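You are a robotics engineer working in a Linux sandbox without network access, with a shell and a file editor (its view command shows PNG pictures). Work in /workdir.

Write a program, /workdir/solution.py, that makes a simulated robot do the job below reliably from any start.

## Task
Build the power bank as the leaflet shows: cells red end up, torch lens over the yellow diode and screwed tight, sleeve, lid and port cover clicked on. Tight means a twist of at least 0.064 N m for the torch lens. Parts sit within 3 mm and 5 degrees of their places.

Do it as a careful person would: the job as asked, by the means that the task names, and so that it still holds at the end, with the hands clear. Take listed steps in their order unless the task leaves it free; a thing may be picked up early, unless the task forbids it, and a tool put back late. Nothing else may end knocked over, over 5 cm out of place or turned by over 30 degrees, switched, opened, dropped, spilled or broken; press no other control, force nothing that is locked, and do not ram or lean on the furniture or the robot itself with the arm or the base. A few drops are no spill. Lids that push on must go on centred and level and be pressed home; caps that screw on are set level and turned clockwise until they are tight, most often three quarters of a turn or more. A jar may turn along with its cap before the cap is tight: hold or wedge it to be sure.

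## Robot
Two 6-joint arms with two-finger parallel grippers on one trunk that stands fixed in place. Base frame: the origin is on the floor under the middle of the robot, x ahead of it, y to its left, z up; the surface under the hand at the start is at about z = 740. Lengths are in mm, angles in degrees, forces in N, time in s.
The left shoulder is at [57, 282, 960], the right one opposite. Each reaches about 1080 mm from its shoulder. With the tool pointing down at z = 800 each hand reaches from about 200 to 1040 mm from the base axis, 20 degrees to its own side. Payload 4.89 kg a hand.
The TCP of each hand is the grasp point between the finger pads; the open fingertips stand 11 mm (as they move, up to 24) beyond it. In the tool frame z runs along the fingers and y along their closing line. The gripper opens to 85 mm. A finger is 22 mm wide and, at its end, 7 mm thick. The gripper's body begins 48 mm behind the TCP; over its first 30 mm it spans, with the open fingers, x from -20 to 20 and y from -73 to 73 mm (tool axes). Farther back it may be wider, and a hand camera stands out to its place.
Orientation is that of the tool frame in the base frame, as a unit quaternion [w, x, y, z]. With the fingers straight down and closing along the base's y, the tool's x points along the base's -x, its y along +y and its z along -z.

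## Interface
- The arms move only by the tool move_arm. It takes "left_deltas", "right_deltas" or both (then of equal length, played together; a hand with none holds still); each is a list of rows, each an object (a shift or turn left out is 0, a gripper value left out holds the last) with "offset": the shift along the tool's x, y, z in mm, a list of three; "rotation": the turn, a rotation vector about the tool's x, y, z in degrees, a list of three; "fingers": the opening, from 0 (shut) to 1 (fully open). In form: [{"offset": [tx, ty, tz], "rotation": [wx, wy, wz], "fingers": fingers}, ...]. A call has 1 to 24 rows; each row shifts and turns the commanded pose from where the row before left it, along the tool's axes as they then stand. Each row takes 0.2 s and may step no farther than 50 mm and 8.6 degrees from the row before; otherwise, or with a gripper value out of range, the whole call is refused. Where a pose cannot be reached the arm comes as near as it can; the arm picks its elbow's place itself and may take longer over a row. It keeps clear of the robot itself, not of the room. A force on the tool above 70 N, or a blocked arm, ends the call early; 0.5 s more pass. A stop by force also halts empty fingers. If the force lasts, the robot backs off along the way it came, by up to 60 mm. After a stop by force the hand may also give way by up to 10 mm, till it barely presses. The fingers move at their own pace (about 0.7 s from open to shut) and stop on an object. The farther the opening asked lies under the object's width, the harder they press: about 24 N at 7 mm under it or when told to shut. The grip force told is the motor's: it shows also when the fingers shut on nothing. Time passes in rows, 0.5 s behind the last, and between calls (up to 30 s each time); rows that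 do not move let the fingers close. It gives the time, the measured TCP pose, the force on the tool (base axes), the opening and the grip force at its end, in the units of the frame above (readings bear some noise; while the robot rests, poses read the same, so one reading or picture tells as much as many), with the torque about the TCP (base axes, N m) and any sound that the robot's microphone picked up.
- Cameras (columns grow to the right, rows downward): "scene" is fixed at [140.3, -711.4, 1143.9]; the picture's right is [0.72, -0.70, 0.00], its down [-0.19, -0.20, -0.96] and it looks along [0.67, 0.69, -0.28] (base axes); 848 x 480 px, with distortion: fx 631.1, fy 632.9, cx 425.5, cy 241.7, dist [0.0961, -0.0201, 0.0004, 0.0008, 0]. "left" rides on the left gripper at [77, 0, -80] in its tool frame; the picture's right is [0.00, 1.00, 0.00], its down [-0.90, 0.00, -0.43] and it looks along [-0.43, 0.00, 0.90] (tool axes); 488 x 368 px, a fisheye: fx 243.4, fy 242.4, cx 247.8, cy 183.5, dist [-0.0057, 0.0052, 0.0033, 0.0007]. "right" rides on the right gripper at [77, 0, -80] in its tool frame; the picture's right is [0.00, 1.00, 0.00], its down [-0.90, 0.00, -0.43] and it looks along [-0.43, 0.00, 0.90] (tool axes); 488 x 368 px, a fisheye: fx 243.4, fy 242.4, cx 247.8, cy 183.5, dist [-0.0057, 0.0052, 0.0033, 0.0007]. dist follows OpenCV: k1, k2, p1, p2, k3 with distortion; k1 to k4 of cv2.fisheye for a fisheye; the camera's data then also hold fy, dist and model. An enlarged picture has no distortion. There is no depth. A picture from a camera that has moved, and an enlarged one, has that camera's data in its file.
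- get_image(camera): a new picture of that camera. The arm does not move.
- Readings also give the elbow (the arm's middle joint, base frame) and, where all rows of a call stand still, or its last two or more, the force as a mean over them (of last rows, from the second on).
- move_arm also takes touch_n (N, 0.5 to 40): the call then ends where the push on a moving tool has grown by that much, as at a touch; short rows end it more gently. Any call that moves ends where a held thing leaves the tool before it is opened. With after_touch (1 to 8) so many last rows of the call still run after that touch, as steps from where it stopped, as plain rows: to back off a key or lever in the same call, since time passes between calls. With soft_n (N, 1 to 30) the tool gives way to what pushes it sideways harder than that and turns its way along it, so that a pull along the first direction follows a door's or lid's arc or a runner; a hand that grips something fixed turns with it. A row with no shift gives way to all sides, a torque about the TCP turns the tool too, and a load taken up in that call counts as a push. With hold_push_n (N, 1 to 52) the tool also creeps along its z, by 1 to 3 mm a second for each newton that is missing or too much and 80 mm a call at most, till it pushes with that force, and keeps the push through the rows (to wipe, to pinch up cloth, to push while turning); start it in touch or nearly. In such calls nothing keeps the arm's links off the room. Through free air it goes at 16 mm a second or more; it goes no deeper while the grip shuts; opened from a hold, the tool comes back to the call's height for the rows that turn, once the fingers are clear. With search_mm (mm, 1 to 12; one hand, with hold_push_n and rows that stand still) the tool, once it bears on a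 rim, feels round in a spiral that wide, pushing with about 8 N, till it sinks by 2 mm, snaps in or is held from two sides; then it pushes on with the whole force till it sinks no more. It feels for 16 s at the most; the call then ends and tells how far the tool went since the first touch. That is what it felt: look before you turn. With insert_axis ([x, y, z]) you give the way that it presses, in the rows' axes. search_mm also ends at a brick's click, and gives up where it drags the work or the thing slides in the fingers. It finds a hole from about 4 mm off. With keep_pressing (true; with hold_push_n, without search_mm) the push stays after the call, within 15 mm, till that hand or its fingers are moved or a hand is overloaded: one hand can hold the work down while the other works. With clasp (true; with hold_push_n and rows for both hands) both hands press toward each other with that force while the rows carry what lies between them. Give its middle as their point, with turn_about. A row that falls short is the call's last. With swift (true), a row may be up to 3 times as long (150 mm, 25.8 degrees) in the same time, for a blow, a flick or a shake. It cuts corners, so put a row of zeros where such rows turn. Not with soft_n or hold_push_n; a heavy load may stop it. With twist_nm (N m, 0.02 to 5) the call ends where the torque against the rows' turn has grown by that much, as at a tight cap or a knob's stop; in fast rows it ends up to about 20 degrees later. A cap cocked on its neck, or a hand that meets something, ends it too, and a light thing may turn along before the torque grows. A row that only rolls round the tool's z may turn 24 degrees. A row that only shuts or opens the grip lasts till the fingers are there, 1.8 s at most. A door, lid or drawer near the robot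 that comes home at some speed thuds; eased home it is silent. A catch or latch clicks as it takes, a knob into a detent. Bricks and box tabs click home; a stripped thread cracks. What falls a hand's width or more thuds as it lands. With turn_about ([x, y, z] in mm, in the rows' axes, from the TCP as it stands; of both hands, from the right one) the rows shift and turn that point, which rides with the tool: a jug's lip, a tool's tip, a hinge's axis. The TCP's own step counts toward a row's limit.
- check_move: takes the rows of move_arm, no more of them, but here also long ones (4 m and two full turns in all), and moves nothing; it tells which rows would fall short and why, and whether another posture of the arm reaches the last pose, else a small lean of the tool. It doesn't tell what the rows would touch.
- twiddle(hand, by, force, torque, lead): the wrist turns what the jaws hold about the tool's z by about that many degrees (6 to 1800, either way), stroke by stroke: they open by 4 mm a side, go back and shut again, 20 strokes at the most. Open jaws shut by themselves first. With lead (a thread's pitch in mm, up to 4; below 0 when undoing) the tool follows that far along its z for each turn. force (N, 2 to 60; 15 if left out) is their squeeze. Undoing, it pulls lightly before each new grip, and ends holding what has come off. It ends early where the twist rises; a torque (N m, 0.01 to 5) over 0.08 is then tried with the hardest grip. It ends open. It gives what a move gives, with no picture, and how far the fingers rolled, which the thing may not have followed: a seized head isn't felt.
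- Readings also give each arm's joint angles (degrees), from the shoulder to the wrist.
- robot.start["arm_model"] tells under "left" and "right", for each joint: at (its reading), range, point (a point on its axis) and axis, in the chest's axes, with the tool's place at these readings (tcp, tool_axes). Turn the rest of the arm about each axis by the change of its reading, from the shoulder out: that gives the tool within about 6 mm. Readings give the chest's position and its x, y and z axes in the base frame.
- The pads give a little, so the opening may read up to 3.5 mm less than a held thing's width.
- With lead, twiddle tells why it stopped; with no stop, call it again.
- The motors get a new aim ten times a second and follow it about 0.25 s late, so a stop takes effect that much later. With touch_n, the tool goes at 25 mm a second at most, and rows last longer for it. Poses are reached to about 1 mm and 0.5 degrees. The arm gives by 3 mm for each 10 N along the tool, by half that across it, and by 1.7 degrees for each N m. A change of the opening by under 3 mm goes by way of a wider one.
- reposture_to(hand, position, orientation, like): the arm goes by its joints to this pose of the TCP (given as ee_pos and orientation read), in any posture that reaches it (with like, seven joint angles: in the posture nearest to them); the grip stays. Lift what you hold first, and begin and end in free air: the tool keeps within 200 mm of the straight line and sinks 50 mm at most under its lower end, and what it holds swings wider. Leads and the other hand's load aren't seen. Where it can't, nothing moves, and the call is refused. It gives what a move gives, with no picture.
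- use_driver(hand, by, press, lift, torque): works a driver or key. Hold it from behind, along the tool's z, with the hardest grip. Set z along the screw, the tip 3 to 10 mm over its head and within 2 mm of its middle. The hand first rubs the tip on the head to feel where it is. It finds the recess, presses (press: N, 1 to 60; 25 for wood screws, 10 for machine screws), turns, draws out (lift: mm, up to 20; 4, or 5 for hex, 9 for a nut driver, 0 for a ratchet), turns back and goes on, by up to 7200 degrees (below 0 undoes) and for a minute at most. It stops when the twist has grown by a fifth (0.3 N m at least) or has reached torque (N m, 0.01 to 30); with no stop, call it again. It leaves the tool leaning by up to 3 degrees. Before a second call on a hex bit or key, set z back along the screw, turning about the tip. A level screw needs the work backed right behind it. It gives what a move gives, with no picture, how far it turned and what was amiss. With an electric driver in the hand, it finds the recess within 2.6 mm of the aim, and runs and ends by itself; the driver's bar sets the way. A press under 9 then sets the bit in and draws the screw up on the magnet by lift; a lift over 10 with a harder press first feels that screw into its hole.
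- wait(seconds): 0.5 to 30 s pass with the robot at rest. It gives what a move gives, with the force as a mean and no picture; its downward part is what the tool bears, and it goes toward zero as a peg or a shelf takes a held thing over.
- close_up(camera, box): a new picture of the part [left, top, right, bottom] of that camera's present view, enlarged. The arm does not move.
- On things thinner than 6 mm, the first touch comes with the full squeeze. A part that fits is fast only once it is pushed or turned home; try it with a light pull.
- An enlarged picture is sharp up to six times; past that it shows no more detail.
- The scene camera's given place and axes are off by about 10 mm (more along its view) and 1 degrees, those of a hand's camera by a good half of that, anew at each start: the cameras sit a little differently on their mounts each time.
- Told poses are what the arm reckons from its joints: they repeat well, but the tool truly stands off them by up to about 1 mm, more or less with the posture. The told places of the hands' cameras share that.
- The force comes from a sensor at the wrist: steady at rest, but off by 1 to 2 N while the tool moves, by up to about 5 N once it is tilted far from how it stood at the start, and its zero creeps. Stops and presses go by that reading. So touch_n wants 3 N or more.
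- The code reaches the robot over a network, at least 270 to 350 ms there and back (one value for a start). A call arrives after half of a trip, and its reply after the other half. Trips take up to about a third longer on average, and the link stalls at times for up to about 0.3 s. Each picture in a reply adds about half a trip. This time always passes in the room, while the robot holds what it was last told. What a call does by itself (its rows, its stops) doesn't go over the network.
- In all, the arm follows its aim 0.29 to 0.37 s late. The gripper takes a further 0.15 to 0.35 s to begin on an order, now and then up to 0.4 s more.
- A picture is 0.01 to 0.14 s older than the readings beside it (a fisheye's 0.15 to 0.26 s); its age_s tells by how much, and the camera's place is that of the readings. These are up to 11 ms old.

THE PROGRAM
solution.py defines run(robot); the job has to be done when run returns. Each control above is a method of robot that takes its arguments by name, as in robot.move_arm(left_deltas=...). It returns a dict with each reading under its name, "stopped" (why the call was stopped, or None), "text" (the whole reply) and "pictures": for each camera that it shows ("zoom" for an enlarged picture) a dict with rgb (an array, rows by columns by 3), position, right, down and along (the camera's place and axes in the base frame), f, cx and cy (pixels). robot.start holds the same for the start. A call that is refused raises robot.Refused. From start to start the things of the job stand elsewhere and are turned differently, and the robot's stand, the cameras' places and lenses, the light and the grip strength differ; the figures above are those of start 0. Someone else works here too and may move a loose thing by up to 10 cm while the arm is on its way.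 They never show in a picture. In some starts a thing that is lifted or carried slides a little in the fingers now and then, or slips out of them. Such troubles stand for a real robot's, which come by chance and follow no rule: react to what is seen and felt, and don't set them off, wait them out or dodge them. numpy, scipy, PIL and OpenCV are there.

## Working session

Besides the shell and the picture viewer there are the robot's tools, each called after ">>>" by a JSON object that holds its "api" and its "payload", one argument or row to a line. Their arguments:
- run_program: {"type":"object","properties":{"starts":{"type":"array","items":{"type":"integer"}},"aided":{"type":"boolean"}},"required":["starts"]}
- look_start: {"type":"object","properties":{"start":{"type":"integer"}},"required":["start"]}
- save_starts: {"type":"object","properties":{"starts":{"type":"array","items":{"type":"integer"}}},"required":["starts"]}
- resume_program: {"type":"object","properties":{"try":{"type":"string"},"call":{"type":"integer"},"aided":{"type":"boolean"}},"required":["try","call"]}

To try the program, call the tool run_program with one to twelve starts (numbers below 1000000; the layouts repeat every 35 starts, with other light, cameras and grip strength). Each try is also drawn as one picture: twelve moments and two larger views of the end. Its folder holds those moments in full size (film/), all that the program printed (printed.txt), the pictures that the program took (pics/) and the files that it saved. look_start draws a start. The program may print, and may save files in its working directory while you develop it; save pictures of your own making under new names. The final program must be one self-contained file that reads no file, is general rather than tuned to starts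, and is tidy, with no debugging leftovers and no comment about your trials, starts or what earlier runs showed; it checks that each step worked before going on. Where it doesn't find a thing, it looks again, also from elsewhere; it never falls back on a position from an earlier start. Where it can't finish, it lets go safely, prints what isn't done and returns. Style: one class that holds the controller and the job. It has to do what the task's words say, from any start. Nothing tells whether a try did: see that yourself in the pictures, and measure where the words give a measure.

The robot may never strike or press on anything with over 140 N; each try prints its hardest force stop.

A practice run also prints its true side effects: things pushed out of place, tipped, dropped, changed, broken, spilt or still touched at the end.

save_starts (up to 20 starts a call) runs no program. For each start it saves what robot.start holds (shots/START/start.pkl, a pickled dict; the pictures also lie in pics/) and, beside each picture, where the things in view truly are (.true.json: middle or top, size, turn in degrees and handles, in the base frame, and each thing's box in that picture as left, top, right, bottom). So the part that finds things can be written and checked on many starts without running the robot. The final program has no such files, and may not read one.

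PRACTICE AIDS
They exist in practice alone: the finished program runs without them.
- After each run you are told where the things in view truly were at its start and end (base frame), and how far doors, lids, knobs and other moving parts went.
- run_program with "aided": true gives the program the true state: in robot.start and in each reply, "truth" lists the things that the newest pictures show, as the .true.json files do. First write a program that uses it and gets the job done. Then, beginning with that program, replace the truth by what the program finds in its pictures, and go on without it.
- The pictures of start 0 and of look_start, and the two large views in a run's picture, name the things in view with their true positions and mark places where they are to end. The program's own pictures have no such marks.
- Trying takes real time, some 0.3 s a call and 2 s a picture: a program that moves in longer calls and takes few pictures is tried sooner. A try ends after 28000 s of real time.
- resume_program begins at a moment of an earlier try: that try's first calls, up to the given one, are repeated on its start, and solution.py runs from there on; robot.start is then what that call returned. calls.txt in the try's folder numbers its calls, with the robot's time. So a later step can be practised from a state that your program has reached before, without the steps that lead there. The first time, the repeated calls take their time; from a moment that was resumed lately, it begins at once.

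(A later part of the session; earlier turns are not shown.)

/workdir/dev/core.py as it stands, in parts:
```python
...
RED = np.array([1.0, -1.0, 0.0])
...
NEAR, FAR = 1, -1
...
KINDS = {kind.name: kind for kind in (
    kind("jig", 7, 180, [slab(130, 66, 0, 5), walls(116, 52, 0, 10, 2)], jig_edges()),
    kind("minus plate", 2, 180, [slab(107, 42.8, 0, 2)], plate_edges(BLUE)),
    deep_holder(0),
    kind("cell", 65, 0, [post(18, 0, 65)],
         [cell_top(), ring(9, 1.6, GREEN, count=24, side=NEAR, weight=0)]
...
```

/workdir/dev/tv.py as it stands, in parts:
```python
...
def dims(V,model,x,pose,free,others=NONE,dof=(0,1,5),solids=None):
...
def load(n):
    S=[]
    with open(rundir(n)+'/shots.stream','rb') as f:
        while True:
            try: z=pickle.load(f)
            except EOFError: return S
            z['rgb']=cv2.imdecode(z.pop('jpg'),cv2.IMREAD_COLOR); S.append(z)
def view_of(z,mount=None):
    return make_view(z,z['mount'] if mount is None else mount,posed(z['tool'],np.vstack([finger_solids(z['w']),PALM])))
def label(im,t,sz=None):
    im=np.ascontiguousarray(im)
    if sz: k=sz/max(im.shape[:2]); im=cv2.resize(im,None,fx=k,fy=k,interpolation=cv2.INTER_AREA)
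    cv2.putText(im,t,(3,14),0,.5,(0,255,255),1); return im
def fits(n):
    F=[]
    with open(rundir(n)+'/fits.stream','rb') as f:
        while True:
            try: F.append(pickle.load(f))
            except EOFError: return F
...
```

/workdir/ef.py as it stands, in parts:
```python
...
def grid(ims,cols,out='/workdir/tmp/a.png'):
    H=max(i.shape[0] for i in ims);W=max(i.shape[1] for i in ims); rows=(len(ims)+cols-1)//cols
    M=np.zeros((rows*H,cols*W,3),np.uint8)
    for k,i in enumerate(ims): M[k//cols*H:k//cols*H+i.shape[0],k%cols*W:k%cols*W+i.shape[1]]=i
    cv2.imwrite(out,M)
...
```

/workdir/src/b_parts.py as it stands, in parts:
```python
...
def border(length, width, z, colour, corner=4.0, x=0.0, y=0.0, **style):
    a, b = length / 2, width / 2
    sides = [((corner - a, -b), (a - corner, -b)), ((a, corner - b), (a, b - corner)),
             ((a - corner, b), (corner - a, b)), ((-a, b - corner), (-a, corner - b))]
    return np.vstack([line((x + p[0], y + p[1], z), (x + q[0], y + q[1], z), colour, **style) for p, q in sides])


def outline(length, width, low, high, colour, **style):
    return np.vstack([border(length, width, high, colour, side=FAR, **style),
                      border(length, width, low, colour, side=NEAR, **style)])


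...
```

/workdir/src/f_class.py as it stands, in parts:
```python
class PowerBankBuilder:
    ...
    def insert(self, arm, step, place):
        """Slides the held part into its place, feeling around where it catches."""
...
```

View /workdir/tmp/a.png

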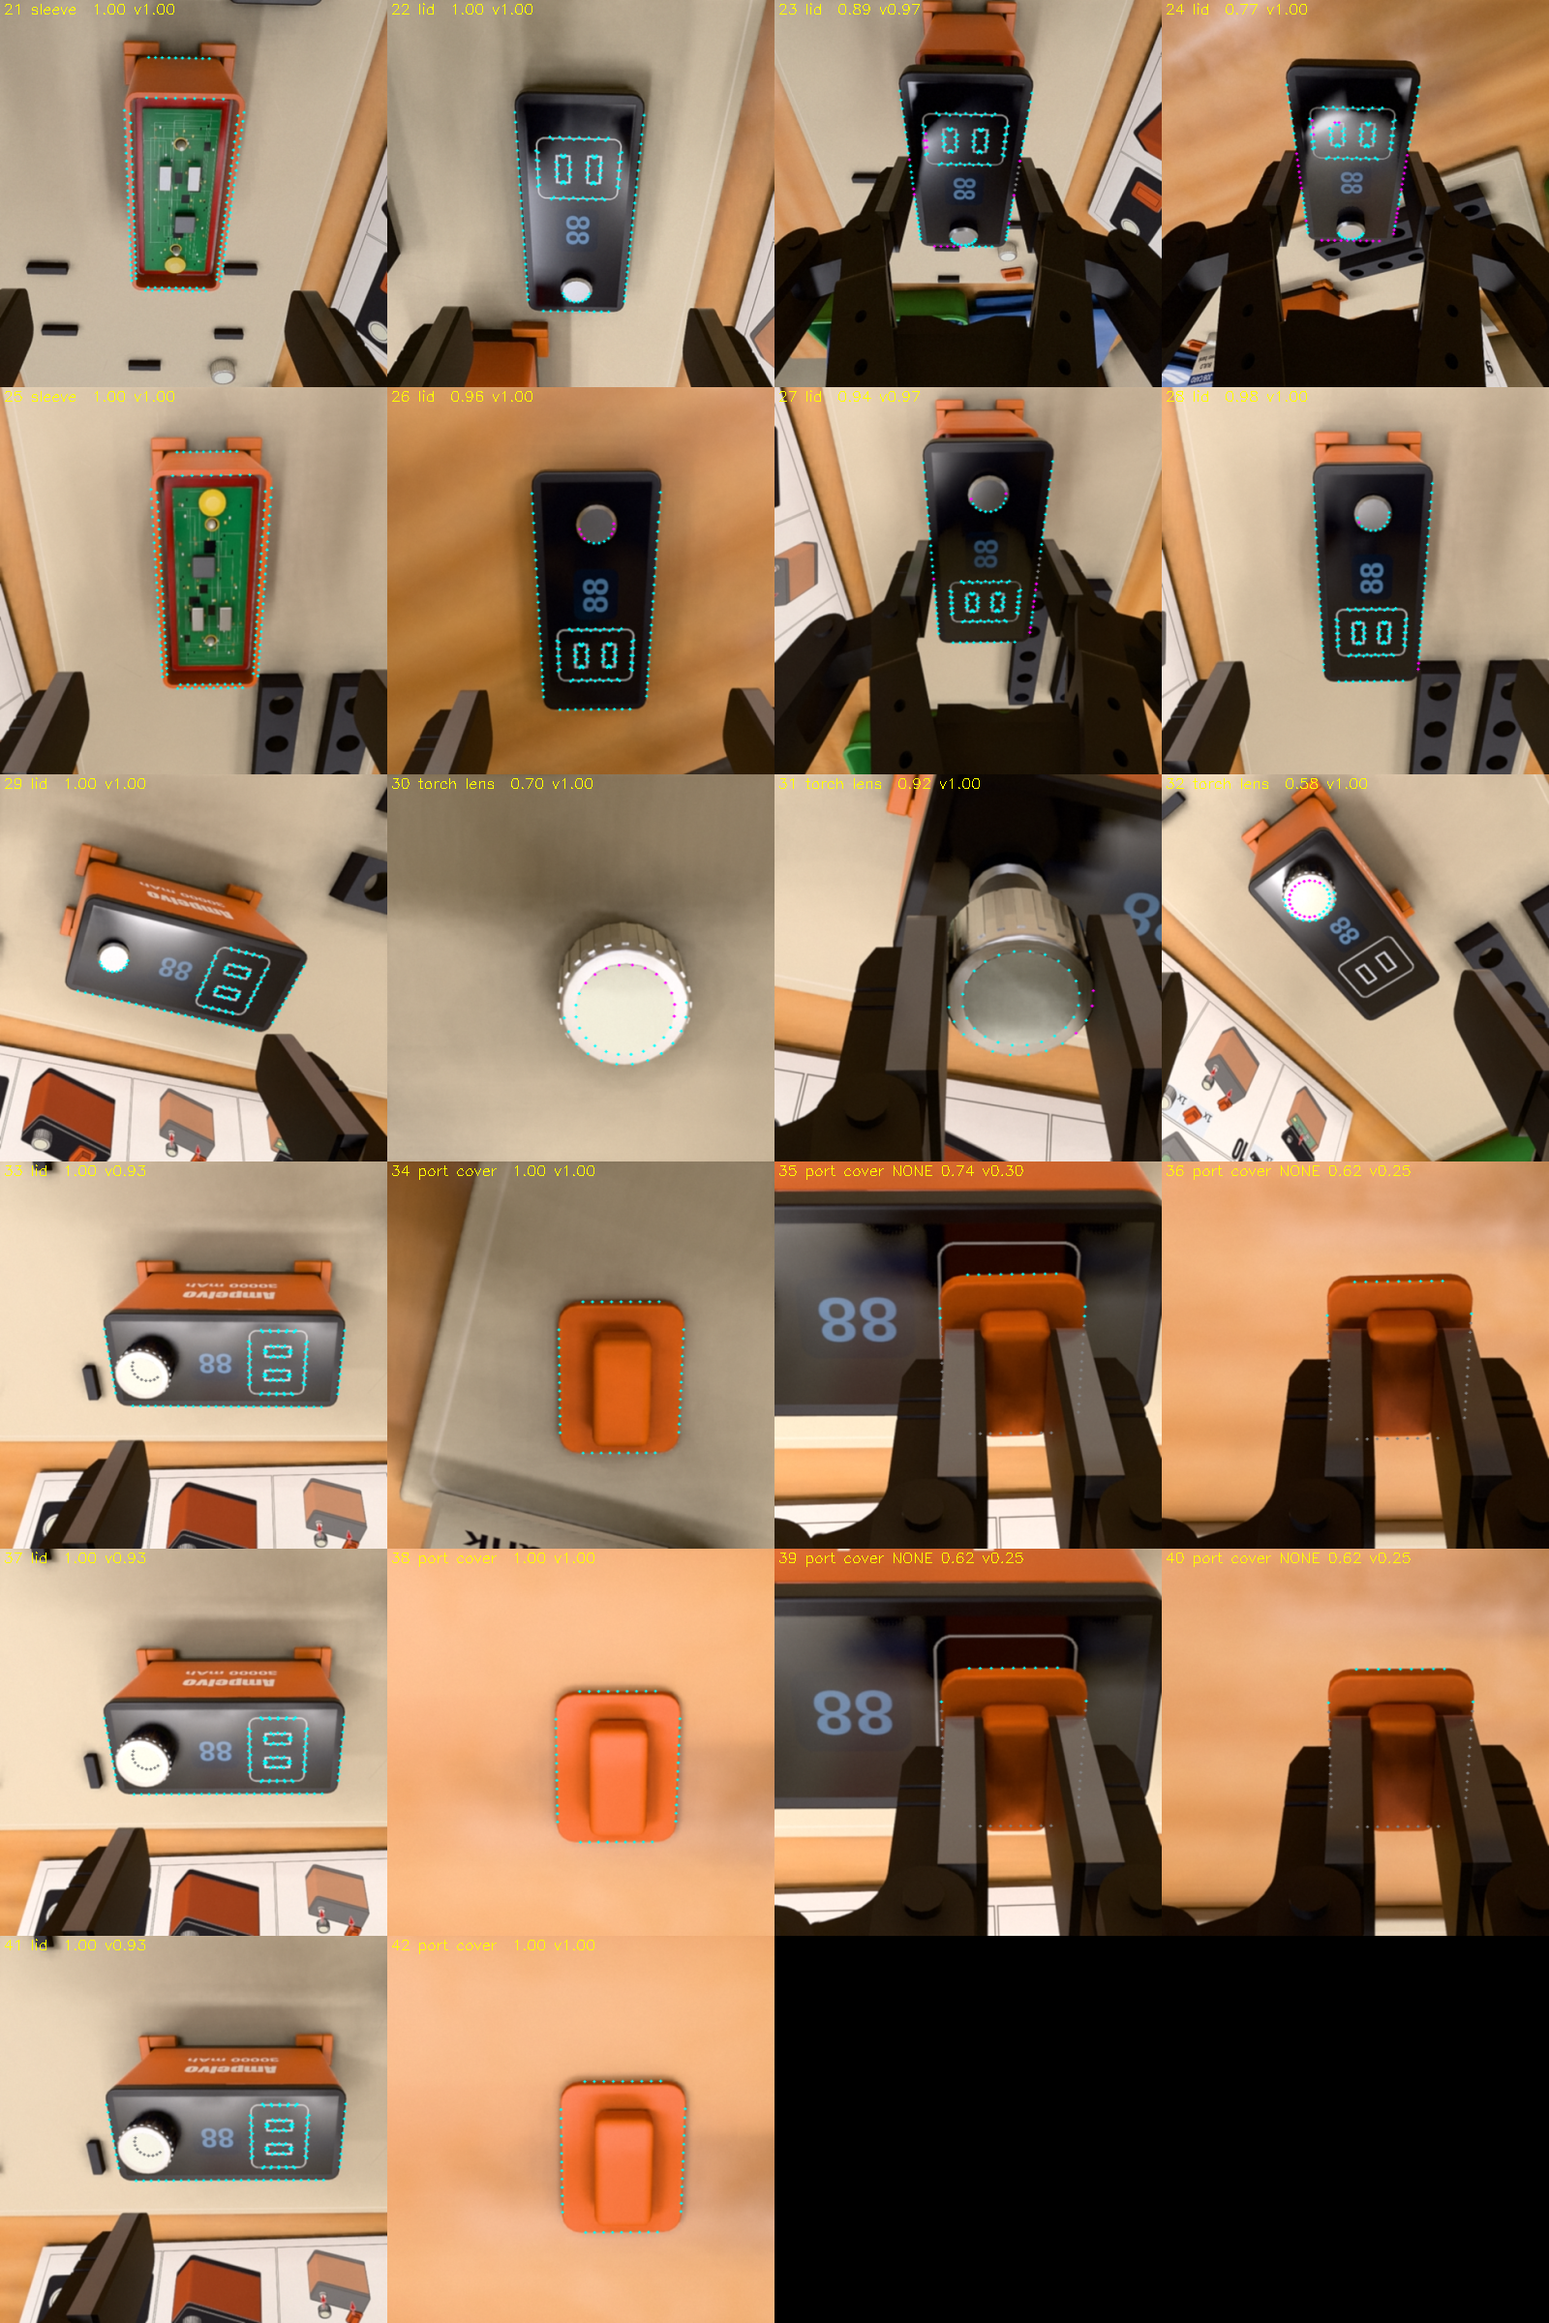

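```bash
cd /workdir; cat > tmp/t9.py <<'EOF'
import sys; sys.path.insert(0,"/workdir/dev"); from tv import *
S=load(27); F=fits(27)
def cover(l,b,z0,z,tl,tb,tz): return np.vstack([outline(l,b,z0,z,RED,spacing=2),border(tl,tb,tz,RED,corner=2,side=FAR,spacing=2)])
sol=KINDS['port cover'].looks[0].solids.copy(); sol[1,2]-=1
for op,n,name,guess,sp,others,a,r in F:
    if name=='port cover' and n<48:
        v=view_of(S[n]); pose=r[0] if op=='detect' else guess
        print(n,S[n]['who'][-20:],end=' '); 
        for tz in (13,): x,p=dims([v],cover,[33.6,25.8,1,4.2,25,12,tz],pose,(5,6),dof=(0,1),solids=sol)
EOF
python tmp/t9.py; python - <<'EOF'
import sys; sys.path.insert(0,'/workdir/dev')
from tv import *
S=load(27)
grid([label(S[i]['rgb'][...,::-1],str(i),800) for i in (34,35)],2)
EOF
```

```text
34 pick>look [33.6  25.8   1.    4.2  25.   11.14 12.62] [ 941.28 -369.7   748.02] yaw 16.2 tilt 0.0 med 0.031 58
35 rt>measure_hold>look [33.6  25.8   1.    4.2  25.   10.23 12.52] [863.59 -18.78 854.6 ] yaw -0.1 tilt 0.1 med 0.062 22
36 de>measure_hold>look [33.6  25.8   1.    4.2  25.   10.31 12.55] [ 564.78 -306.01  830.5 ] yaw -0.1 tilt 0.2 med 0.068 18
38 pick>look [33.6  25.8   1.    4.2  25.   11.35 12.68] [ 564.36 -306.18  740.02] yaw -0.2 tilt 0.0 med 0.048 57
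39 rt>measure_hold>look [33.6  25.8   1.    4.2  25.   11.42 10.49] [864.8  -17.92 852.5 ] yaw -0.1 tilt 0.1 med 0.028 11
40 de>measure_hold>look [33.6  25.8   1.    4.2  25.   10.1  12.49] [ 565.36 -305.8   829.6 ] yaw -0.1 tilt 0.1 med 0.029 17
42 pick>look [33.6  25.8   1.    4.2  25.   11.3  12.71] [ 565.21 -304.96  740.02] yaw -0.1 tilt 0.0 med 0.057 58
43 rt>measure_hold>look [33.6  25.8   1.    4.2  25.   10.64 10.69] [865.2  -17.75 852.3 ] yaw -0.1 tilt 0.1 med 0.024 11
44 de>measure_hold>look [33.6  25.8   1.    4.2  25.   10.64 10.49] [ 564.5  -305.45  829.4 ] yaw -0.1 tilt 0.0 med 0.025 11
46 pick>look [33.6  25.8   1.    4.2  25.   11.36 12.66] [ 564.29 -305.32  740.02] yaw 0.0 tilt 0.0 med 0.048 58
47 rt>measure_hold>look [33.6  25.8   1.    4.2  25.   12.   10.73] [865.52 -17.8  853.2 ] yaw -0.3 tilt 0.1 med 0.051 11
```

```bash
cd /workdir; ls; wc -l src/*; cat dev/build.sh; cat dev/wrap.py; cat dev/ed.py
```

```text
dev
ef.py
lib0.py
m1.py
m2.py
m3.py
m4.py
m5.py
m6.py
mont.py
pics
runs
shots
solution.py
src
start0
tmp
truthlist.py
  135 src/a_geometry.py
  106 src/b_parts.py
  140 src/c_vision.py
   83 src/d_robot.py
   97 src/e_job.py
  537 src/f_class.py
 1098 total
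cd /workdir; cat src/a_geometry.py src/b_parts.py src/c_vision.py src/d_robot.py src/e_job.py src/f_class.py > dev/core.py; python -m py_compile dev/core.py
"""dev wrapper: logs calls, views, fits and states"""
import sys,pickle,time,traceback,os,importlib,copy
sys.path.insert(0,'/workdir/dev')
import numpy as np, cv2
import core
from core import *
np.set_printoptions(suppress=True,linewidth=200,precision=2)
def desc(T): return 'None' if T is None else f"{T[:3,3]} yaw {heading(T[:3,0]):.1f} tilt {slant(T[:3,2]):.1f}"
NAMES={'cell':'battery cell','deep holder':'deep cell','shallow holder':'shallow cell','sleeve':'case sleeve','lid':'top lid','jig':'bottom s'}
class Spy:
    def __init__(s,robot,n=0):
        s.r=robot; s.start=robot.start; s.Refused=robot.Refused; s.n=n; s.pics=0; s.log=open('log.txt','w',buffering=1); s.owner=None; s.t0=time.time(); s.truth=None
    def __getattr__(s,name):
        f=getattr(s.r,name)
        def g(**kw):
            who='>'.join([fr.name for fr in traceback.extract_stack()[:-1] if fr.filename.endswith('core.py') and fr.name not in('call','run','build','carry_out','attempt','move','<listcomp>')][-3:])
            r=f(**kw); s.n+=1
            if name=='close_up':
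                z=dict(r['pictures']['zoom']); h=kw['camera']; z['jpg']=cv2.imencode('.png',z.pop('rgb'))[1]; z.update(hand=h,who=who,call=s.n,truth=r.get('truth')); s.truth=r.get('truth')
                b=s.owner; arm=[a for a in b.arms if a.name==h][0]; z.update(tool=b.tool_pose(arm),w=b.opening(arm),mount=arm.mount.copy())
                pickle.dump(z,open('shots.stream','ab')); print(f'{s.n} pic#{s.pics} {h} {who}',file=s.log); s.pics+=1
            else:
                h=kw.get('hand') or ('left' if 'left_deltas' in kw else 'right')
                ex={k:v for k,v in r.items() if not k.startswith(('left_','right_','chest','stopped in')) and 'joints allow' not in k and k not in ('time','stopped','text','pictures','truth')}
                st=r['stopped'] or ''; st='TOUCH' if 'as was asked' in st and 'hand on' not in st else st
                print(f"{s.n} t{r['time']:.0f}/{time.time()-s.t0:.0f} {h[0]} {who} n{len(kw.get(h+'_deltas',[]))} at {r[h+'_ee_pos']} F {r[h+'_wrist_force']} Tz {r[h+'_ft_torque'][2]} w {r[h+'_grip_width']}",st,ex or '',file=s.log)
            return r
        return g
class Dev(core.PowerBankBuilder):
    def say(s,*a): print('   ',*a,file=s.robot.log)
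    def look(s,*a):
        v=super().look(*a); v.n=s.robot.pics-1; v.truth=s.robot.truth; return v
    def true_of(s,view,kind,pose):
        T=getattr(view,'truth',None) or []; T=T if isinstance(T,list) else T.get('things',[])
        c=carried(pose,kind.height/2*UP); T=[t for t in T if NAMES.get(kind.name,kind.name) in t['name']]
        if not T: return ''
        t=min(T,key=lambda t:norm(c-t['centre'])); return f"| mid {c.round(1)} true {t['centre']} {t['yaw']} {t['tilt']}"
    def measure(s,view,kind,guess,spread,others,*a,**k):
        r=super().measure(view,kind,guess,spread,others,*a,**k)
        pickle.dump(('measure',view.n,kind.name,guess,spread,others,a,r),open('fits.stream','ab'))
        s.say('measure',kind.name,desc(r),'' if r is None else f"d {(inv(guess)@r)[:3,3]} {turn_between(guess,r)} sc {LAST.get(id(r),0):.2f}",s.true_of(view,kind,guess if r is None else r)); return r
    def detect(s,view,kind,guess,radius,others,*a):
        r=super().detect(view,kind,guess,radius,others,*a)
        pickle.dump(('detect',view.n,kind.name,guess,radius,others,a,[f.pose for f in r]),open('fits.stream','ab'))
        if radius<100: s.say('detect',kind.name,[f'{desc(f.pose)} sc {f.score:.2f}' for f in r[:1]],s.true_of(view,kind,r[0].pose if r else guess))
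        return r
    def add_sightings(s,views):
        n=len(s.parts); super().add_sightings(views)
        for p in s.parts[n:]: s.say('found',p.kind.name,desc(p.pose))
    def plan(s,part,*a):
        t=time.process_time(); p=super().plan(part,*a)
        s.say('plan',part.kind.name,desc(part.pose),f'{time.process_time()-t:.1f}s',p and f"{p.arm.name} cost {p.cost:.1f} grasp {p.grasp.tool[:3,3]} tilt {slant(-p.grasp.tool[:3,2]):.0f} open {p.grasp.opening} rolls {posture(p.arm,p.pick).roll:.0f} {posture(p.arm,p.place).roll:.0f}"); return p
    def calibrate(s,arm):
        super().calibrate(arm); s.say('mount',arm.name,arm.mount[:3,3],turn_between(np.eye(4),arm.mount),'bench',desc(s.bench))
    def save(s):
        os.makedirs('states',exist_ok=True); pickle.dump({k:v for k,v in vars(s).items() if k not in('robot',)},open(f'states/{s.robot.n}.pkl','wb'))
    def carry_out(s,step):
        s.save(); s.say(f'===== STEP {s.steps_done} {step.name} at call {s.robot.n} real {time.time()-s.robot.t0:.0f}'); super().carry_out(step)
    def attempt(s,step):
        s.save(); s.say('attempt at call',s.robot.n)
        try: return super().attempt(step)
        except InterruptedError as e: s.say('TROUBLE',e); raise
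LAST={}
_fit=core.fit_model
def fit_logged(*a,**k):
    r=_fit(*a,**k); LAST[id(r.pose)]=r.score; return r
core.fit_model=fit_logged
def make(robot,state=None):
    if state is None:
        spy=Spy(robot); b=Dev(spy)
    else:
        spy=Spy(robot,int(os.path.basename(state)[:-4])); b=Dev.__new__(Dev); vars(b).update(pickle.load(open(state,'rb'))); b.robot=spy
        for p in b.parts: p.kind=KINDS[p.kind.name]
    spy.owner=b; return b,spy
def main(robot):
    state=None
    if 'right' not in (robot.start.get('pictures') or {}): state=open('/workdir/dev/resume.txt').read().strip()
    b,spy=make(robot,state)
    try: b.build()
    except Exception: traceback.print_exc(file=sys.stdout); traceback.print_exc(file=spy.log)
    print('calls',spy.n,'pics',spy.pics,'real s',round(time.time()-spy.t0),'cpu',round(time.process_time()))
def sub(f,*pairs):
    f='/workdir/src/'+f; s=open(f).read()
    for a,b in zip(pairs[::2],pairs[1::2]):
        assert a in s,(f,a)
        s=s.replace(a,b)
    open(f,'w').write(s)
def redef(f,name,text):
    import re
    f='/workdir/src/'+f; s=open(f).read()
    m=re.search(r'^( *)def '+name+r'\(',s,re.M); ind=m.group(1)
    e=re.compile(r'^\n*'+r' {0,%d}[^ \n)\]]'%len(ind),re.M).search(s,s.index('\n',m.start())+1)
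    end=e.start() if e else len(s)
    open(f,'w').write(s[:m.start()]+text.strip('\n')+'\n'+s[end:] if text.strip() else s[:m.start()]+s[end:].lstrip('\n'))
```

```bash
cd /workdir; cat src/a_*; cat src/b_*
```

```text
"""Builds the power bank of the leaflet with two arms and their hand cameras.

Lengths are in mm, angles in degrees and forces in N. Poses are 4 x 4 matrices. A part's own
frame lies in the middle of its underside, with x along its long side and z up.
"""
import itertools
from types import SimpleNamespace as Record

import cv2
import numpy as np
from scipy.optimize import least_squares
from scipy.spatial.transform import Rotation

inv = np.linalg.inv
norm = np.linalg.norm

UP = np.array([0.0, 0.0, 1.0])
FINGERS_DOWN = np.diag([-1.0, 1.0, -1.0, 1.0])


# Poses

def frame(position, axes):
    pose = np.eye(4)
    pose[:3, :3], pose[:3, 3] = axes, position
    return pose


def rigid(x=0.0, y=0.0, z=0.0, yaw=0.0, pitch=0.0):
    cy, sy = np.cos(np.radians(yaw)), np.sin(np.radians(yaw))
    cp, sp = np.cos(np.radians(pitch)), np.sin(np.radians(pitch))
    return np.array([[cy * cp, -sy, cy * sp, x], [sy * cp, cy, sy * sp, y],
                     [-sp, 0, cp, z], [0, 0, 0, 1]])


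def nudge(change):
    """The pose of a shift and a rotation vector, given as six numbers."""
    return frame(change[:3], cv2.Rodrigues(np.radians(change[3:6]))[0])


def shifted(pose, shift):
    return frame(pose[:3, 3] + shift, pose[:3, :3])


def carried(pose, points):
    return np.asarray(points) @ pose[:3, :3].T + pose[:3, 3]


def unit(vectors):
    return vectors / (norm(vectors, axis=-1, keepdims=True) + 1e-12)


def turn_between(first, second):
    """The rotation vector from one pose to another, in the first one's axes."""
    return Rotation.from_matrix(first[:3, :3].T @ second[:3, :3]).as_rotvec(degrees=True)


def heading(vector):
    return np.degrees(np.arctan2(vector[1], vector[0]))


def slant(first, second=UP):
    return np.degrees(np.arccos(np.clip(first @ second, -1, 1)))


def wrapped(angle):
    return (angle + 180) % 360 - 180


# Solids: rows of middle (3), axes (9), half sizes (3) and whether it is a cylinder (1)

def block(xs, ys, zs, cylinder=False):
    spans = np.array([xs, ys, zs], float)
    return np.r_[spans.mean(1), np.eye(3).ravel(), abs(spans[:, 1] - spans[:, 0]) / 2, cylinder][None]


def slab(length, width, low, high, x=0.0, y=0.0, cylinder=False):
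    return block((x - length / 2, x + length / 2), (y - width / 2, y + width / 2), (low, high), cylinder)


def post(diameter, low, high, x=0.0, y=0.0):
    return slab(diameter, diameter, low, high, x, y, cylinder=True)


def walls(length, width, low, high, thickness):
    return np.vstack([slab(thickness, width, low, high, x=s * (length - thickness) / 2) for s in (-1, 1)]
                     + [slab(length, thickness, low, high, y=s * (width - thickness) / 2) for s in (-1, 1)])


def posed(pose, solids):
    axes = solids[:, 3:12].reshape(-1, 3) @ pose[:3, :3].T
    return np.c_[carried(pose, solids[:, :3]), axes.reshape(-1, 9), solids[:, 12:]]


def grown(solids, margin):
    return np.c_[solids[:, :12], np.maximum(solids[:, 12:15] + margin, 0.01), solids[:, 15]]


def extent(solids, directions):
    """How far each solid reaches from its middle along each of its directions."""
    spans = abs(directions @ solids[:, 3:12].reshape(-1, 3, 3).transpose(0, 2, 1)) * solids[:, None, 12:15]
    across = np.where(solids[:, 15:] > 0, np.hypot(spans[..., 0], spans[..., 1]), spans[..., 0] + spans[..., 1])
    return across + spans[..., 2]


def clearance(movers, obstacles, enough=30.0):
    """A lower bound of the distance between two sets of solids; below zero they overlap."""
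    sizes = [extent(solids, np.eye(3)[None]) for solids in (movers, obstacles)]
    rough = abs(movers[:, None, :3] - obstacles[None, :, :3]) - sizes[0][:, None] - sizes[1][None]
    i, j = np.nonzero(rough.max(2) < enough)
    if not len(i):
        return enough
    first, second = movers[i], obstacles[j]
    a, b = first[:, 3:12].reshape(-1, 3, 3), second[:, 3:12].reshape(-1, 3, 3)
    crossed = unit(np.cross(a[:, :, None], b[:, None]).reshape(-1, 9, 3))
    directions = np.concatenate([a, b, crossed], 1)
    apart = abs((directions * (first[:, None, :3] - second[:, None, :3])).sum(2))
    gaps = apart - extent(first, directions) - extent(second, directions)
    return min(enough, np.where(norm(directions, axis=2) > 0.5, gaps, -np.inf).max(1).min())


def hidden(points, eye, solids):
    """Which of the points the solids hide from the eye."""
    around, size = np.vstack([points, eye]), extent(solids, np.eye(3)[None])
    solids = solids[((solids[:, :3] + size > around.min(0)) & (solids[:, :3] - size < around.max(0))).all(1)]
    axes = solids[:, 3:12].reshape(-1, 3, 3)
    start = np.einsum("sij,sj->si", axes, eye - solids[:, :3]) / solids[:, 12:15]
    ray = ((points - eye) @ axes.reshape(-1, 3).T).reshape(len(points), len(solids), 3) / solids[:, 12:15] + 1e-12
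    low, high = (-np.sign(ray) - start) / ray, (np.sign(ray) - start) / ray
    enter, leave = np.maximum(low.max(2), 0), np.minimum(high.min(2), 0.995)
    nearest = -(ray[..., :2] * start[:, :2]).sum(2) / (ray[..., :2] ** 2).sum(2)
    off_axis = norm(start[:, :2] + np.clip(nearest, enter, leave)[..., None] * ray[..., :2], axis=2)
    return ((enter < leave) & ((solids[:, 15] == 0) | (off_axis < 1))).any(1)


# Edges: rows of point (3), tangent (3), the colour that is stronger inside (3), the direction
# from which alone the edge shows (3), the radius of a curved silhouette (1) and its weight (1)

BRIGHT = np.array([1, 1, 1]) / 3
RED = np.array([1.0, -1.0, 0.0])
GREEN = np.array([-1.0, 1.0, 0.0])
BLUE = np.array([-1.0, 0.0, 1.0])
WHITE = np.array([0.0, 0.0, 1.0])
WARM = np.array([1.0, 0.0, 0.0])
NEAR, FAR = 1, -1


def edges(points, tangents, colour, side=0, radius=0.0, weight=1.0):
    tangents = np.broadcast_to(unit(np.asarray(tangents, float)), points.shape)
    column = np.ones((len(points), 1))
    return np.c_[points, tangents, column * colour, side * np.cross(tangents, UP), column * radius, column * weight]


def line(start, end, colour, spacing=4.0, **style):
    way = np.subtract(end, start)
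    count = max(2, round(norm(way) / spacing))
    return edges(start + (np.arange(count)[:, None] + 0.5) / count * way, way, colour, **style)


def ring(radius, z, colour, x=0.0, y=0.0, count=12, **style):
    angles = (np.arange(count) + 0.5) * 2 * np.pi / count
    cos, sin = np.cos(angles), np.sin(angles)
    return edges(np.c_[x + radius * cos, y + radius * sin, z + 0 * cos], np.c_[-sin, cos, 0 * cos], colour, **style)


def border(length, width, z, colour, corner=4.0, x=0.0, y=0.0, **style):
    a, b = length / 2, width / 2
    sides = [((corner - a, -b), (a - corner, -b)), ((a, corner - b), (a, b - corner)),
             ((a - corner, b), (corner - a, b)), ((-a, b - corner), (-a, corner - b))]
    return np.vstack([line((x + p[0], y + p[1], z), (x + q[0], y + q[1], z), colour, **style) for p, q in sides])


def outline(length, width, low, high, colour, **style):
    return np.vstack([border(length, width, high, colour, side=FAR, **style),
                      border(length, width, low, colour, side=NEAR, **style)])


def printed_frame(length, width, z, **style):
    return np.vstack([border(length + s, width + s, z, s * BRIGHT, **style) for s in (-1, 1)])


BORES = [(21.4 * i, 10.7 * j) for j in (1, -1) for i in range(-2, 3)]
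PEGS = (-32.1, 32.1)
NECK, PORTS = 38.0, -26.2


def plate_edges(colour):
    pads = np.vstack([ring(5.05, 2.2, -colour, x, y) for x, y in BORES])
    return [outline(107, 42.8, 0, 2, colour), pads[abs(pads[:, 3]) > 0.6]]


def jig_edges():
    blocks = outline(129.3, 64.75, 2.4, 6.6, RED, corner=1.5, spacing=2, radius=1)
    return [blocks[(abs(blocks[:, 0]) > 42) & (abs(blocks[:, 1]) > 14)]]


def cell_top(x=0.0, y=0.0):
    return np.vstack([ring(7.5, 65.5, RED, x, y, 20), ring(4.1, 66, -RED, x, y)])


def kind(name, height, period, solids, *looks, play=0.3):
    """A kind of part: the turn after which it is the same again, its solids and its edges in one or more looks."""
    solids = np.vstack(solids)
    return Record(name=name, height=height, period=period, solids=solids,
                  looks=[Record(edges=np.vstack(look), solids=grown(solids, -1), height=height, play=play) for look in looks])


def deep_holder(cells):
    """The deep holder with so many cells in it; only the empty bores look dark."""
    bores = [ring(9.6, 30, -BRIGHT, x, y, 12 + cells) for x, y in BORES[cells:]]
    return kind("deep holder", 30, 180, [slab(110, 46, 0, 30)],
                bores + [border(110, 46, 30, -BRIGHT, side=FAR, weight=0 if cells else 0.5)])


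KINDS = {kind.name: kind for kind in (
    kind("jig", 7, 180, [slab(130, 66, 0, 5), walls(116, 52, 0, 10, 2)], jig_edges()),
    kind("minus plate", 2, 180, [slab(107, 42.8, 0, 2)], plate_edges(BLUE)),
    deep_holder(0),
    kind("cell", 65, 0, [post(18, 0, 65)],
         [cell_top(), ring(9, 1.6, GREEN, count=24, side=NEAR, weight=0)]
         + [line((0, 0, a), (0, 0, b), GREEN, radius=9.2, weight=0) for a, b in ((2, 54), (54, 2))]),
    kind("cell pack", 65, 180, [slab(104, 40, 0, 65)], [cell_top(x, y) for x, y in BORES], play=1.0),
    kind("shallow holder", 11.5, 180, [slab(110, 46, 0, 11.5)] + [post(4, 11.5, 19.5, x) for x in PEGS],
         [ring(5.2, 11.5, -WHITE, x, y, 8) for x, y in BORES] + [border(110, 46, 11.5, WHITE)]),
    kind("plus plate", 2, 180, [slab(107, 42.8, 0, 2)], plate_edges(RED)),
    kind("circuit board", 1.6, 360, [slab(98, 36, 0, 1.6), post(11.6, 1.6, 4.5, 42.4)],
         [outline(98.1, 36.2, 1, 1.7, GREEN, corner=2), ring(5.5, 5.4, WARM, 42.4, count=24, side=FAR),
          ring(5.5, 1.6, WARM, 42.4, count=24, side=NEAR)]),
    kind("sleeve", 74, 180, [walls(116, 52, 0, 74, 2)],
         [outline(116.1, 51.7, 0.5, 74.1, RED, corner=6), border(111.2, 46.7, 74, -WARM, corner=5)]),
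    kind("lid", 14, 360, [slab(116, 52, 0, 14), post(14, 14, 20, NECK)],
         [border(115.9, 51.5, 13.5, -BRIGHT, corner=6, side=FAR), ring(6.9, 20.1, BRIGHT, NECK, count=20, side=FAR),
          printed_frame(27.9, 35, 14, x=-25.9)]
         + [printed_frame(12.3, 5.4, 14, x=-25.9, y=y, corner=1.5) for y in (-6.6, 6.6)]),
    kind("torch lens", 15, 0, [post(25, 0, 14)],
         [ring(9.5, 15.1, 3 * GREEN, count=24), ring(11.8, 14.9, BLUE + BRIGHT / 3, count=24, side=FAR)],
         [ring(11.95, 14.3, WHITE, count=24)]),
    kind("port cover", 4, 180, [slab(34, 26, 0, 4), slab(26, 14, 4, 14)], [outline(33.6, 25.8, 1, 4.2, RED, spacing=2)]),
)}
```

```bash
cd /workdir; cat src/c_*; cat src/d_*
```

```text
# Matching edge models to pictures

def make_view(picture, mount, blockers):
    """A close-up with the camera's corrected pose and the solids that may block its sight."""
    left, _, right = np.linalg.svd(np.array([picture["right"], picture["down"], picture["along"]]).T)
    camera = frame(picture["position"], left @ right) @ mount
    image = cv2.GaussianBlur(picture["rgb"].astype(np.float32), (0, 0), 0.8)
    return Record(image=image, camera=camera, f=picture["f"], centre=(picture["cx"], picture["cy"]), blockers=blockers)


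def pixels(view, points):
    seen = carried(inv(view.camera), points)
    return view.centre + view.f * seen[..., :2] / np.maximum(seen[..., 2:], 1.0)


def framed(view, points):
    spots = pixels(view, points)
    return ((spots > 3) & (spots < np.array(view.image.shape[1::-1]) - 4)).all(-1)


def colours_at(view, points, image=None):
    spots = pixels(view, points).astype(np.float32)
    return cv2.remap(view.image if image is None else image, spots, None, cv2.INTER_LINEAR,
                     borderMode=cv2.BORDER_REPLICATE)


def facing_edges(view, model, pose):
    """The model's edges as the camera would see them; normals lie across the line of sight."""
    points, tangents, colours, faces, radii, weights = np.split(model.edges, [3, 6, 9, 12, 13], axis=1)
    points, tangents, faces = carried(pose, points), tangents @ pose[:3, :3].T, faces @ pose[:3, :3].T
    sight = view.camera[:3, 3] - points
    shows = (np.where(faces.any(1, keepdims=True) | (radii > 0), faces, pose[:3, 2]) * sight).sum(1) >= 0
    normals = unit(np.cross(tangents, sight))
    return Record(points=(points + radii * normals)[shows], tangents=tangents[shows], normals=normals[shows],
                  colours=colours[shows], weights=weights[shows, 0], pixel=norm(sight[shows], axis=1) / view.f)


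def find_edges(view, model, pose, reach, blockers):
    """How far from each edge of the model, along its normal, the picture shows that edge."""
    seen = facing_edges(view, model, pose)
    blockers = np.vstack([blockers, view.blockers, posed(pose, model.solids)])
    seen.visible = framed(view, seen.points) & ~hidden(seen.points + 0.5 * pose[:3, 2], view.camera[:3, 3], blockers)
    reach = np.maximum(reach, 2 * seen.pixel)[:, None]
    offsets = np.linspace(-1, 1, 33) * reach
    track = seen.points[:, None] + offsets[..., None] * seen.normals[:, None]

    def contrast(direction, beside=0.0):
        step = (seen.pixel[:, None] * direction)[:, None]
        change = colours_at(view, track + beside - step) - colours_at(view, track + beside + step)
        return (change * seen.colours[:, None]).sum(2)

    along = (seen.pixel[:, None] * seen.tangents)[:, None]
    across = (contrast(seen.normals, along) + contrast(seen.normals, -along)) / 2
    peaks = (across[:, 1:-1] >= across[:, :-2]) & (across[:, 1:-1] > across[:, 2:])
    best = 1 + np.argmax(peaks * across[:, 1:-1] * np.exp(-np.linspace(-1, 1, 31) ** 2), 1)
    rows = np.arange(len(best))
    before, peak, after = (across[rows, best + k] for k in (-1, 0, 1))
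    between = np.clip((before - after) / np.minimum(before - 2 * peak + after, -1e-6) / 2, -1, 1)
    seen.offsets = offsets[rows, best] + between * reach[:, 0] / 16
    seen.found = (seen.visible & peaks[rows, best - 1] & (peak > 3)
                  & (abs(contrast(seen.tangents)[rows, best]) < 0.7 * peak))
    return seen


def robust_step(slopes, offsets, scale, spread, drift):
    """The change that best removes the offsets, given how far each unknown is expected to drift."""
    change = np.zeros(len(spread))
    noise = 0.15 * np.sqrt(max(len(offsets), 20) / 20)
    for _ in range(5):
        weights = 1 / (1 + ((offsets - slopes @ change) / scale) ** 2) / noise ** 2
        change = np.linalg.solve(slopes.T * weights @ slopes + np.diag(spread ** -2.0),
                                 slopes.T * weights @ offsets - drift / spread ** 2)
    return change


def edge_slopes(seen, pose):
    """How each found edge moves along its normal as everything shifts and turns about the pose."""
    normals, points = seen.normals[seen.found] @ pose[:3, :3], carried(inv(pose), seen.points[seen.found])
    return np.c_[normals, np.radians(np.cross(points, normals))]


def fit_model(views, model, pose, spread, others, mount_spread=None, reaches=(3, 2, 1.5, 1, 0.7, 0.7)):
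    """Refines a pose, and on request the camera's mount; tells the share of edges that agree."""
    spread = np.r_[spread, [1e-4] * 6 if mount_spread is None else mount_spread]
    drift, mount = np.zeros(12), np.eye(4)
    for reach in reaches:
        slopes, offsets, agreeing, visible, facing = [], [], 0, 0, 0
        for view in views:
            view = Record(**{**vars(view), "camera": view.camera @ mount})
            seen = find_edges(view, model, pose, reach, others)
            slopes.append(np.c_[edge_slopes(seen, pose), -edge_slopes(seen, view.camera)])
            offsets.append(seen.offsets[seen.found])
            agreeing += seen.weights @ (seen.found & (abs(seen.offsets) < model.play + 0.6 * seen.pixel))
            visible += seen.weights @ seen.visible
            facing += seen.weights.sum()
        change = robust_step(np.vstack(slopes), np.concatenate(offsets), reach / 3, spread, drift)
        pose, mount, drift = pose @ nudge(change[:6]), mount @ nudge(change[6:]), drift + change
    return Record(pose=pose, mount=mount, score=agreeing / max(visible, 0.4 * facing, 1), visible=visible / max(facing, 1))


def merit(fit):
    return fit.score * (2 + fit.visible)


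def propose(view, model, guess, radius, yaws, count):
    """Poses within a radius of the guess, in its plane, at which the picture resembles the model."""
    size = norm(model.edges[:, :2], axis=1).max() + 3
    step = (0.7 if size < 30 else 1.5) * (1.4 if radius > 100 else 1)
    plane = guess @ rigid(z=model.height)
    half, span = int(size / step) + 1, int(radius / step)
    ticks = np.arange(-half - span, half + span + 1) * step
    ground = carried(plane, np.dstack([*np.meshgrid(ticks, ticks), np.zeros((len(ticks),) * 2)]))
    blur = 0.4 * step * view.f / norm(view.camera[:3, 3] - plane[:3, 3])
    flat = colours_at(view, ground, cv2.GaussianBlur(view.image, (0, 0), blur))
    inside = framed(view, ground)[..., None]
    fields, scores, eye = {}, [], carried(inv(plane), view.camera[:3, 3])
    for yaw in yaws:
        seen = facing_edges(view, model, guess @ rigid(yaw=yaw))
        points, tangents = carried(inv(plane), seen.points), seen.tangents @ plane[:3, :3]
        level = (abs(points[:, 2]) < 10) & (seen.weights > 0)
        points = points + (eye - points) * (points[:, 2:] / (points[:, 2:] - eye[2]))
        cells = np.clip(np.round(points[:, :2] / step).astype(int) + half, 0, 2 * half)
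        score = np.zeros((2 * span + 1,) * 2, np.float32)
        for colour in map(tuple, np.unique(seen.colours[level], axis=0)):
            if colour not in fields:
                slope = np.dstack(np.gradient(flat @ colour)[::-1]) * inside
                slope /= np.hypot(norm(slope, axis=2, keepdims=True), 3)
                fields[colour] = cv2.GaussianBlur(slope.astype(np.float32), (0, 0), 0.7)
            mine = level & (seen.colours == colour).all(1)
            template = np.zeros((2 * half + 1, 2 * half + 1, 2), np.float32)
            np.add.at(template, (cells[mine, 1], cells[mine, 0]), np.c_[-tangents[mine, 1], tangents[mine, 0]])
            score += cv2.matchTemplate(fields[colour], template, cv2.TM_CCORR) / level.sum()
        scores.append(score)
    best = np.max(scores, 0)
    rows, columns = np.nonzero((best >= cv2.dilate(best, np.ones((9, 9)))) & (best > 0.2))
    return [guess @ rigid((columns[k] - span) * step, (rows[k] - span) * step,
                          yaw=yaws[np.argmax([score[rows[k], columns[k]] for score in scores])])
            for k in np.argsort(-best[rows, columns])[:count]]


# The hand and the arm

WRIST_TO_TCP, WRIST_LINK, SIDE_OFFSET, FULL_STRETCH = 242.0, 100.0, 134.0, 817.0
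PALM = slab(40, 146, -100, -48)
HAND_BODY = np.vstack([PALM, post(76, -150, -88), block((-54, -20), (-20, 20), (-115, -72)),
                       block((38, 101), (-15, 15), (-112, -74)), post(92, -295, -150)])


def finger_length(opening):
    """How far the fingertips stand beyond the TCP."""
    return np.interp(opening, [0, 18, 36, 46, 60, 85], [24.1, 24.4, 23.2, 21.7, 19.1, 11.1])


def finger_solids(opening, closing_to=85.0):
    tip, inner = finger_length(min(opening, closing_to)), min(opening, closing_to) / 2
    sections = ((11, 8, tip - 10, tip), (11, 13, tip - 37, tip - 10), (20, 30, -48, tip - 36))
    return np.vstack([block((-x, x), (side * inner, side * (opening / 2 + thickness)), (back, front))
                      for side in (-1, 1) for x, thickness, back, front in sections])


def hand_solids(opening, closing_to=85.0):
    return np.vstack([finger_solids(opening, closing_to), HAND_BODY])


def lowest(solids):
    return (solids[:, 2] - extent(solids, UP[None, None])[:, 0]).min()


def posture(arm, pose):
    """The stretch that is left, the turn of the last joint and the wrist's height over the shoulder."""
    wrist = pose[:3, 3] - WRIST_TO_TCP * pose[:3, 2] - arm.base
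    azimuth = np.arctan2(wrist[1], wrist[0]) + arm.side * np.arcsin(SIDE_OFFSET / np.hypot(wrist[0], wrist[1]))
    outward = np.array([np.cos(azimuth), np.sin(azimuth), 0])
    link = unit((pose[:3, 2] @ outward) * UP - pose[2, 2] * outward)
    joint = wrist - WRIST_LINK * link
    return Record(slack=FULL_STRETCH - np.hypot(joint @ outward, joint[2]), outward=outward,
                  roll=np.degrees(np.arctan2(-pose[:3, 1] @ link, -pose[:3, 0] @ link)), height=min(wrist[2], joint[2]))


def within_reach(arm, pose, slack=4.0):
    """The pose, drawn towards the shoulder as far as the arm needs."""
    for _ in range(5):
        joints = posture(arm, pose)
        if joints.slack > slack - 0.1:
            break
        pose = shifted(pose, (joints.slack - slack) * joints.outward)
    return pose


def between(arm, start, end):
    """Poses from start to end that keep the last joint within its range."""
    rolls = np.array([posture(arm, start).roll, posture(arm, end).roll])
    first, last = start @ rigid(yaw=rolls[0]), end @ rigid(yaw=rolls[1])
    shift, turn = end[:3, 3] - start[:3, 3], turn_between(first, last)
    count = 1 + int(max(norm(shift) / 40, (norm(turn) + abs(rolls[1] - rolls[0])) / 8))
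    return [shifted(first, t * shift) @ nudge(np.r_[0, 0, 0, t * turn]) @ rigid(yaw=-rolls @ (1 - t, t))
            for t in np.linspace(0, 1, count + 1)]


def column(arm, pose, rise):
    """Poses that lead from above down to a pose, without moving along the fingers' closing line."""
    way = unit(UP - pose[2, 1] * pose[:3, 1])
    return [within_reach(arm, shifted(pose, way * height), 2)
            for height in np.linspace(rise, 0, 2 + int(max(rise, 0) / 25))]


def rows_through(start, route, step):
    """The rows of move_arm for a route of poses and finger openings, and the pose after each row."""
    rows, reached = [], []
    for end in route:
        if np.isscalar(end):
            rows.append({"fingers": min(end / 85, 1.0)})
            reached.append(start)
            continue
        shift, turn = end[:3, 3] - start[:3, 3], turn_between(start, end)
        count = 1 + int(max(norm(shift) / (step + 0.01), norm(turn) / 8.4))
        for k in range(count):
            before, after = (shifted(start, shift * t) @ nudge(np.r_[0, 0, 0, turn * t])
                             for t in (k / count, (k + 1) / count))
            rows.append({"offset": (shift @ before[:3, :3] / count).tolist(), "rotation": (turn / count).tolist()})
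            reached.append(after)
        start = end
    return rows, reached
```

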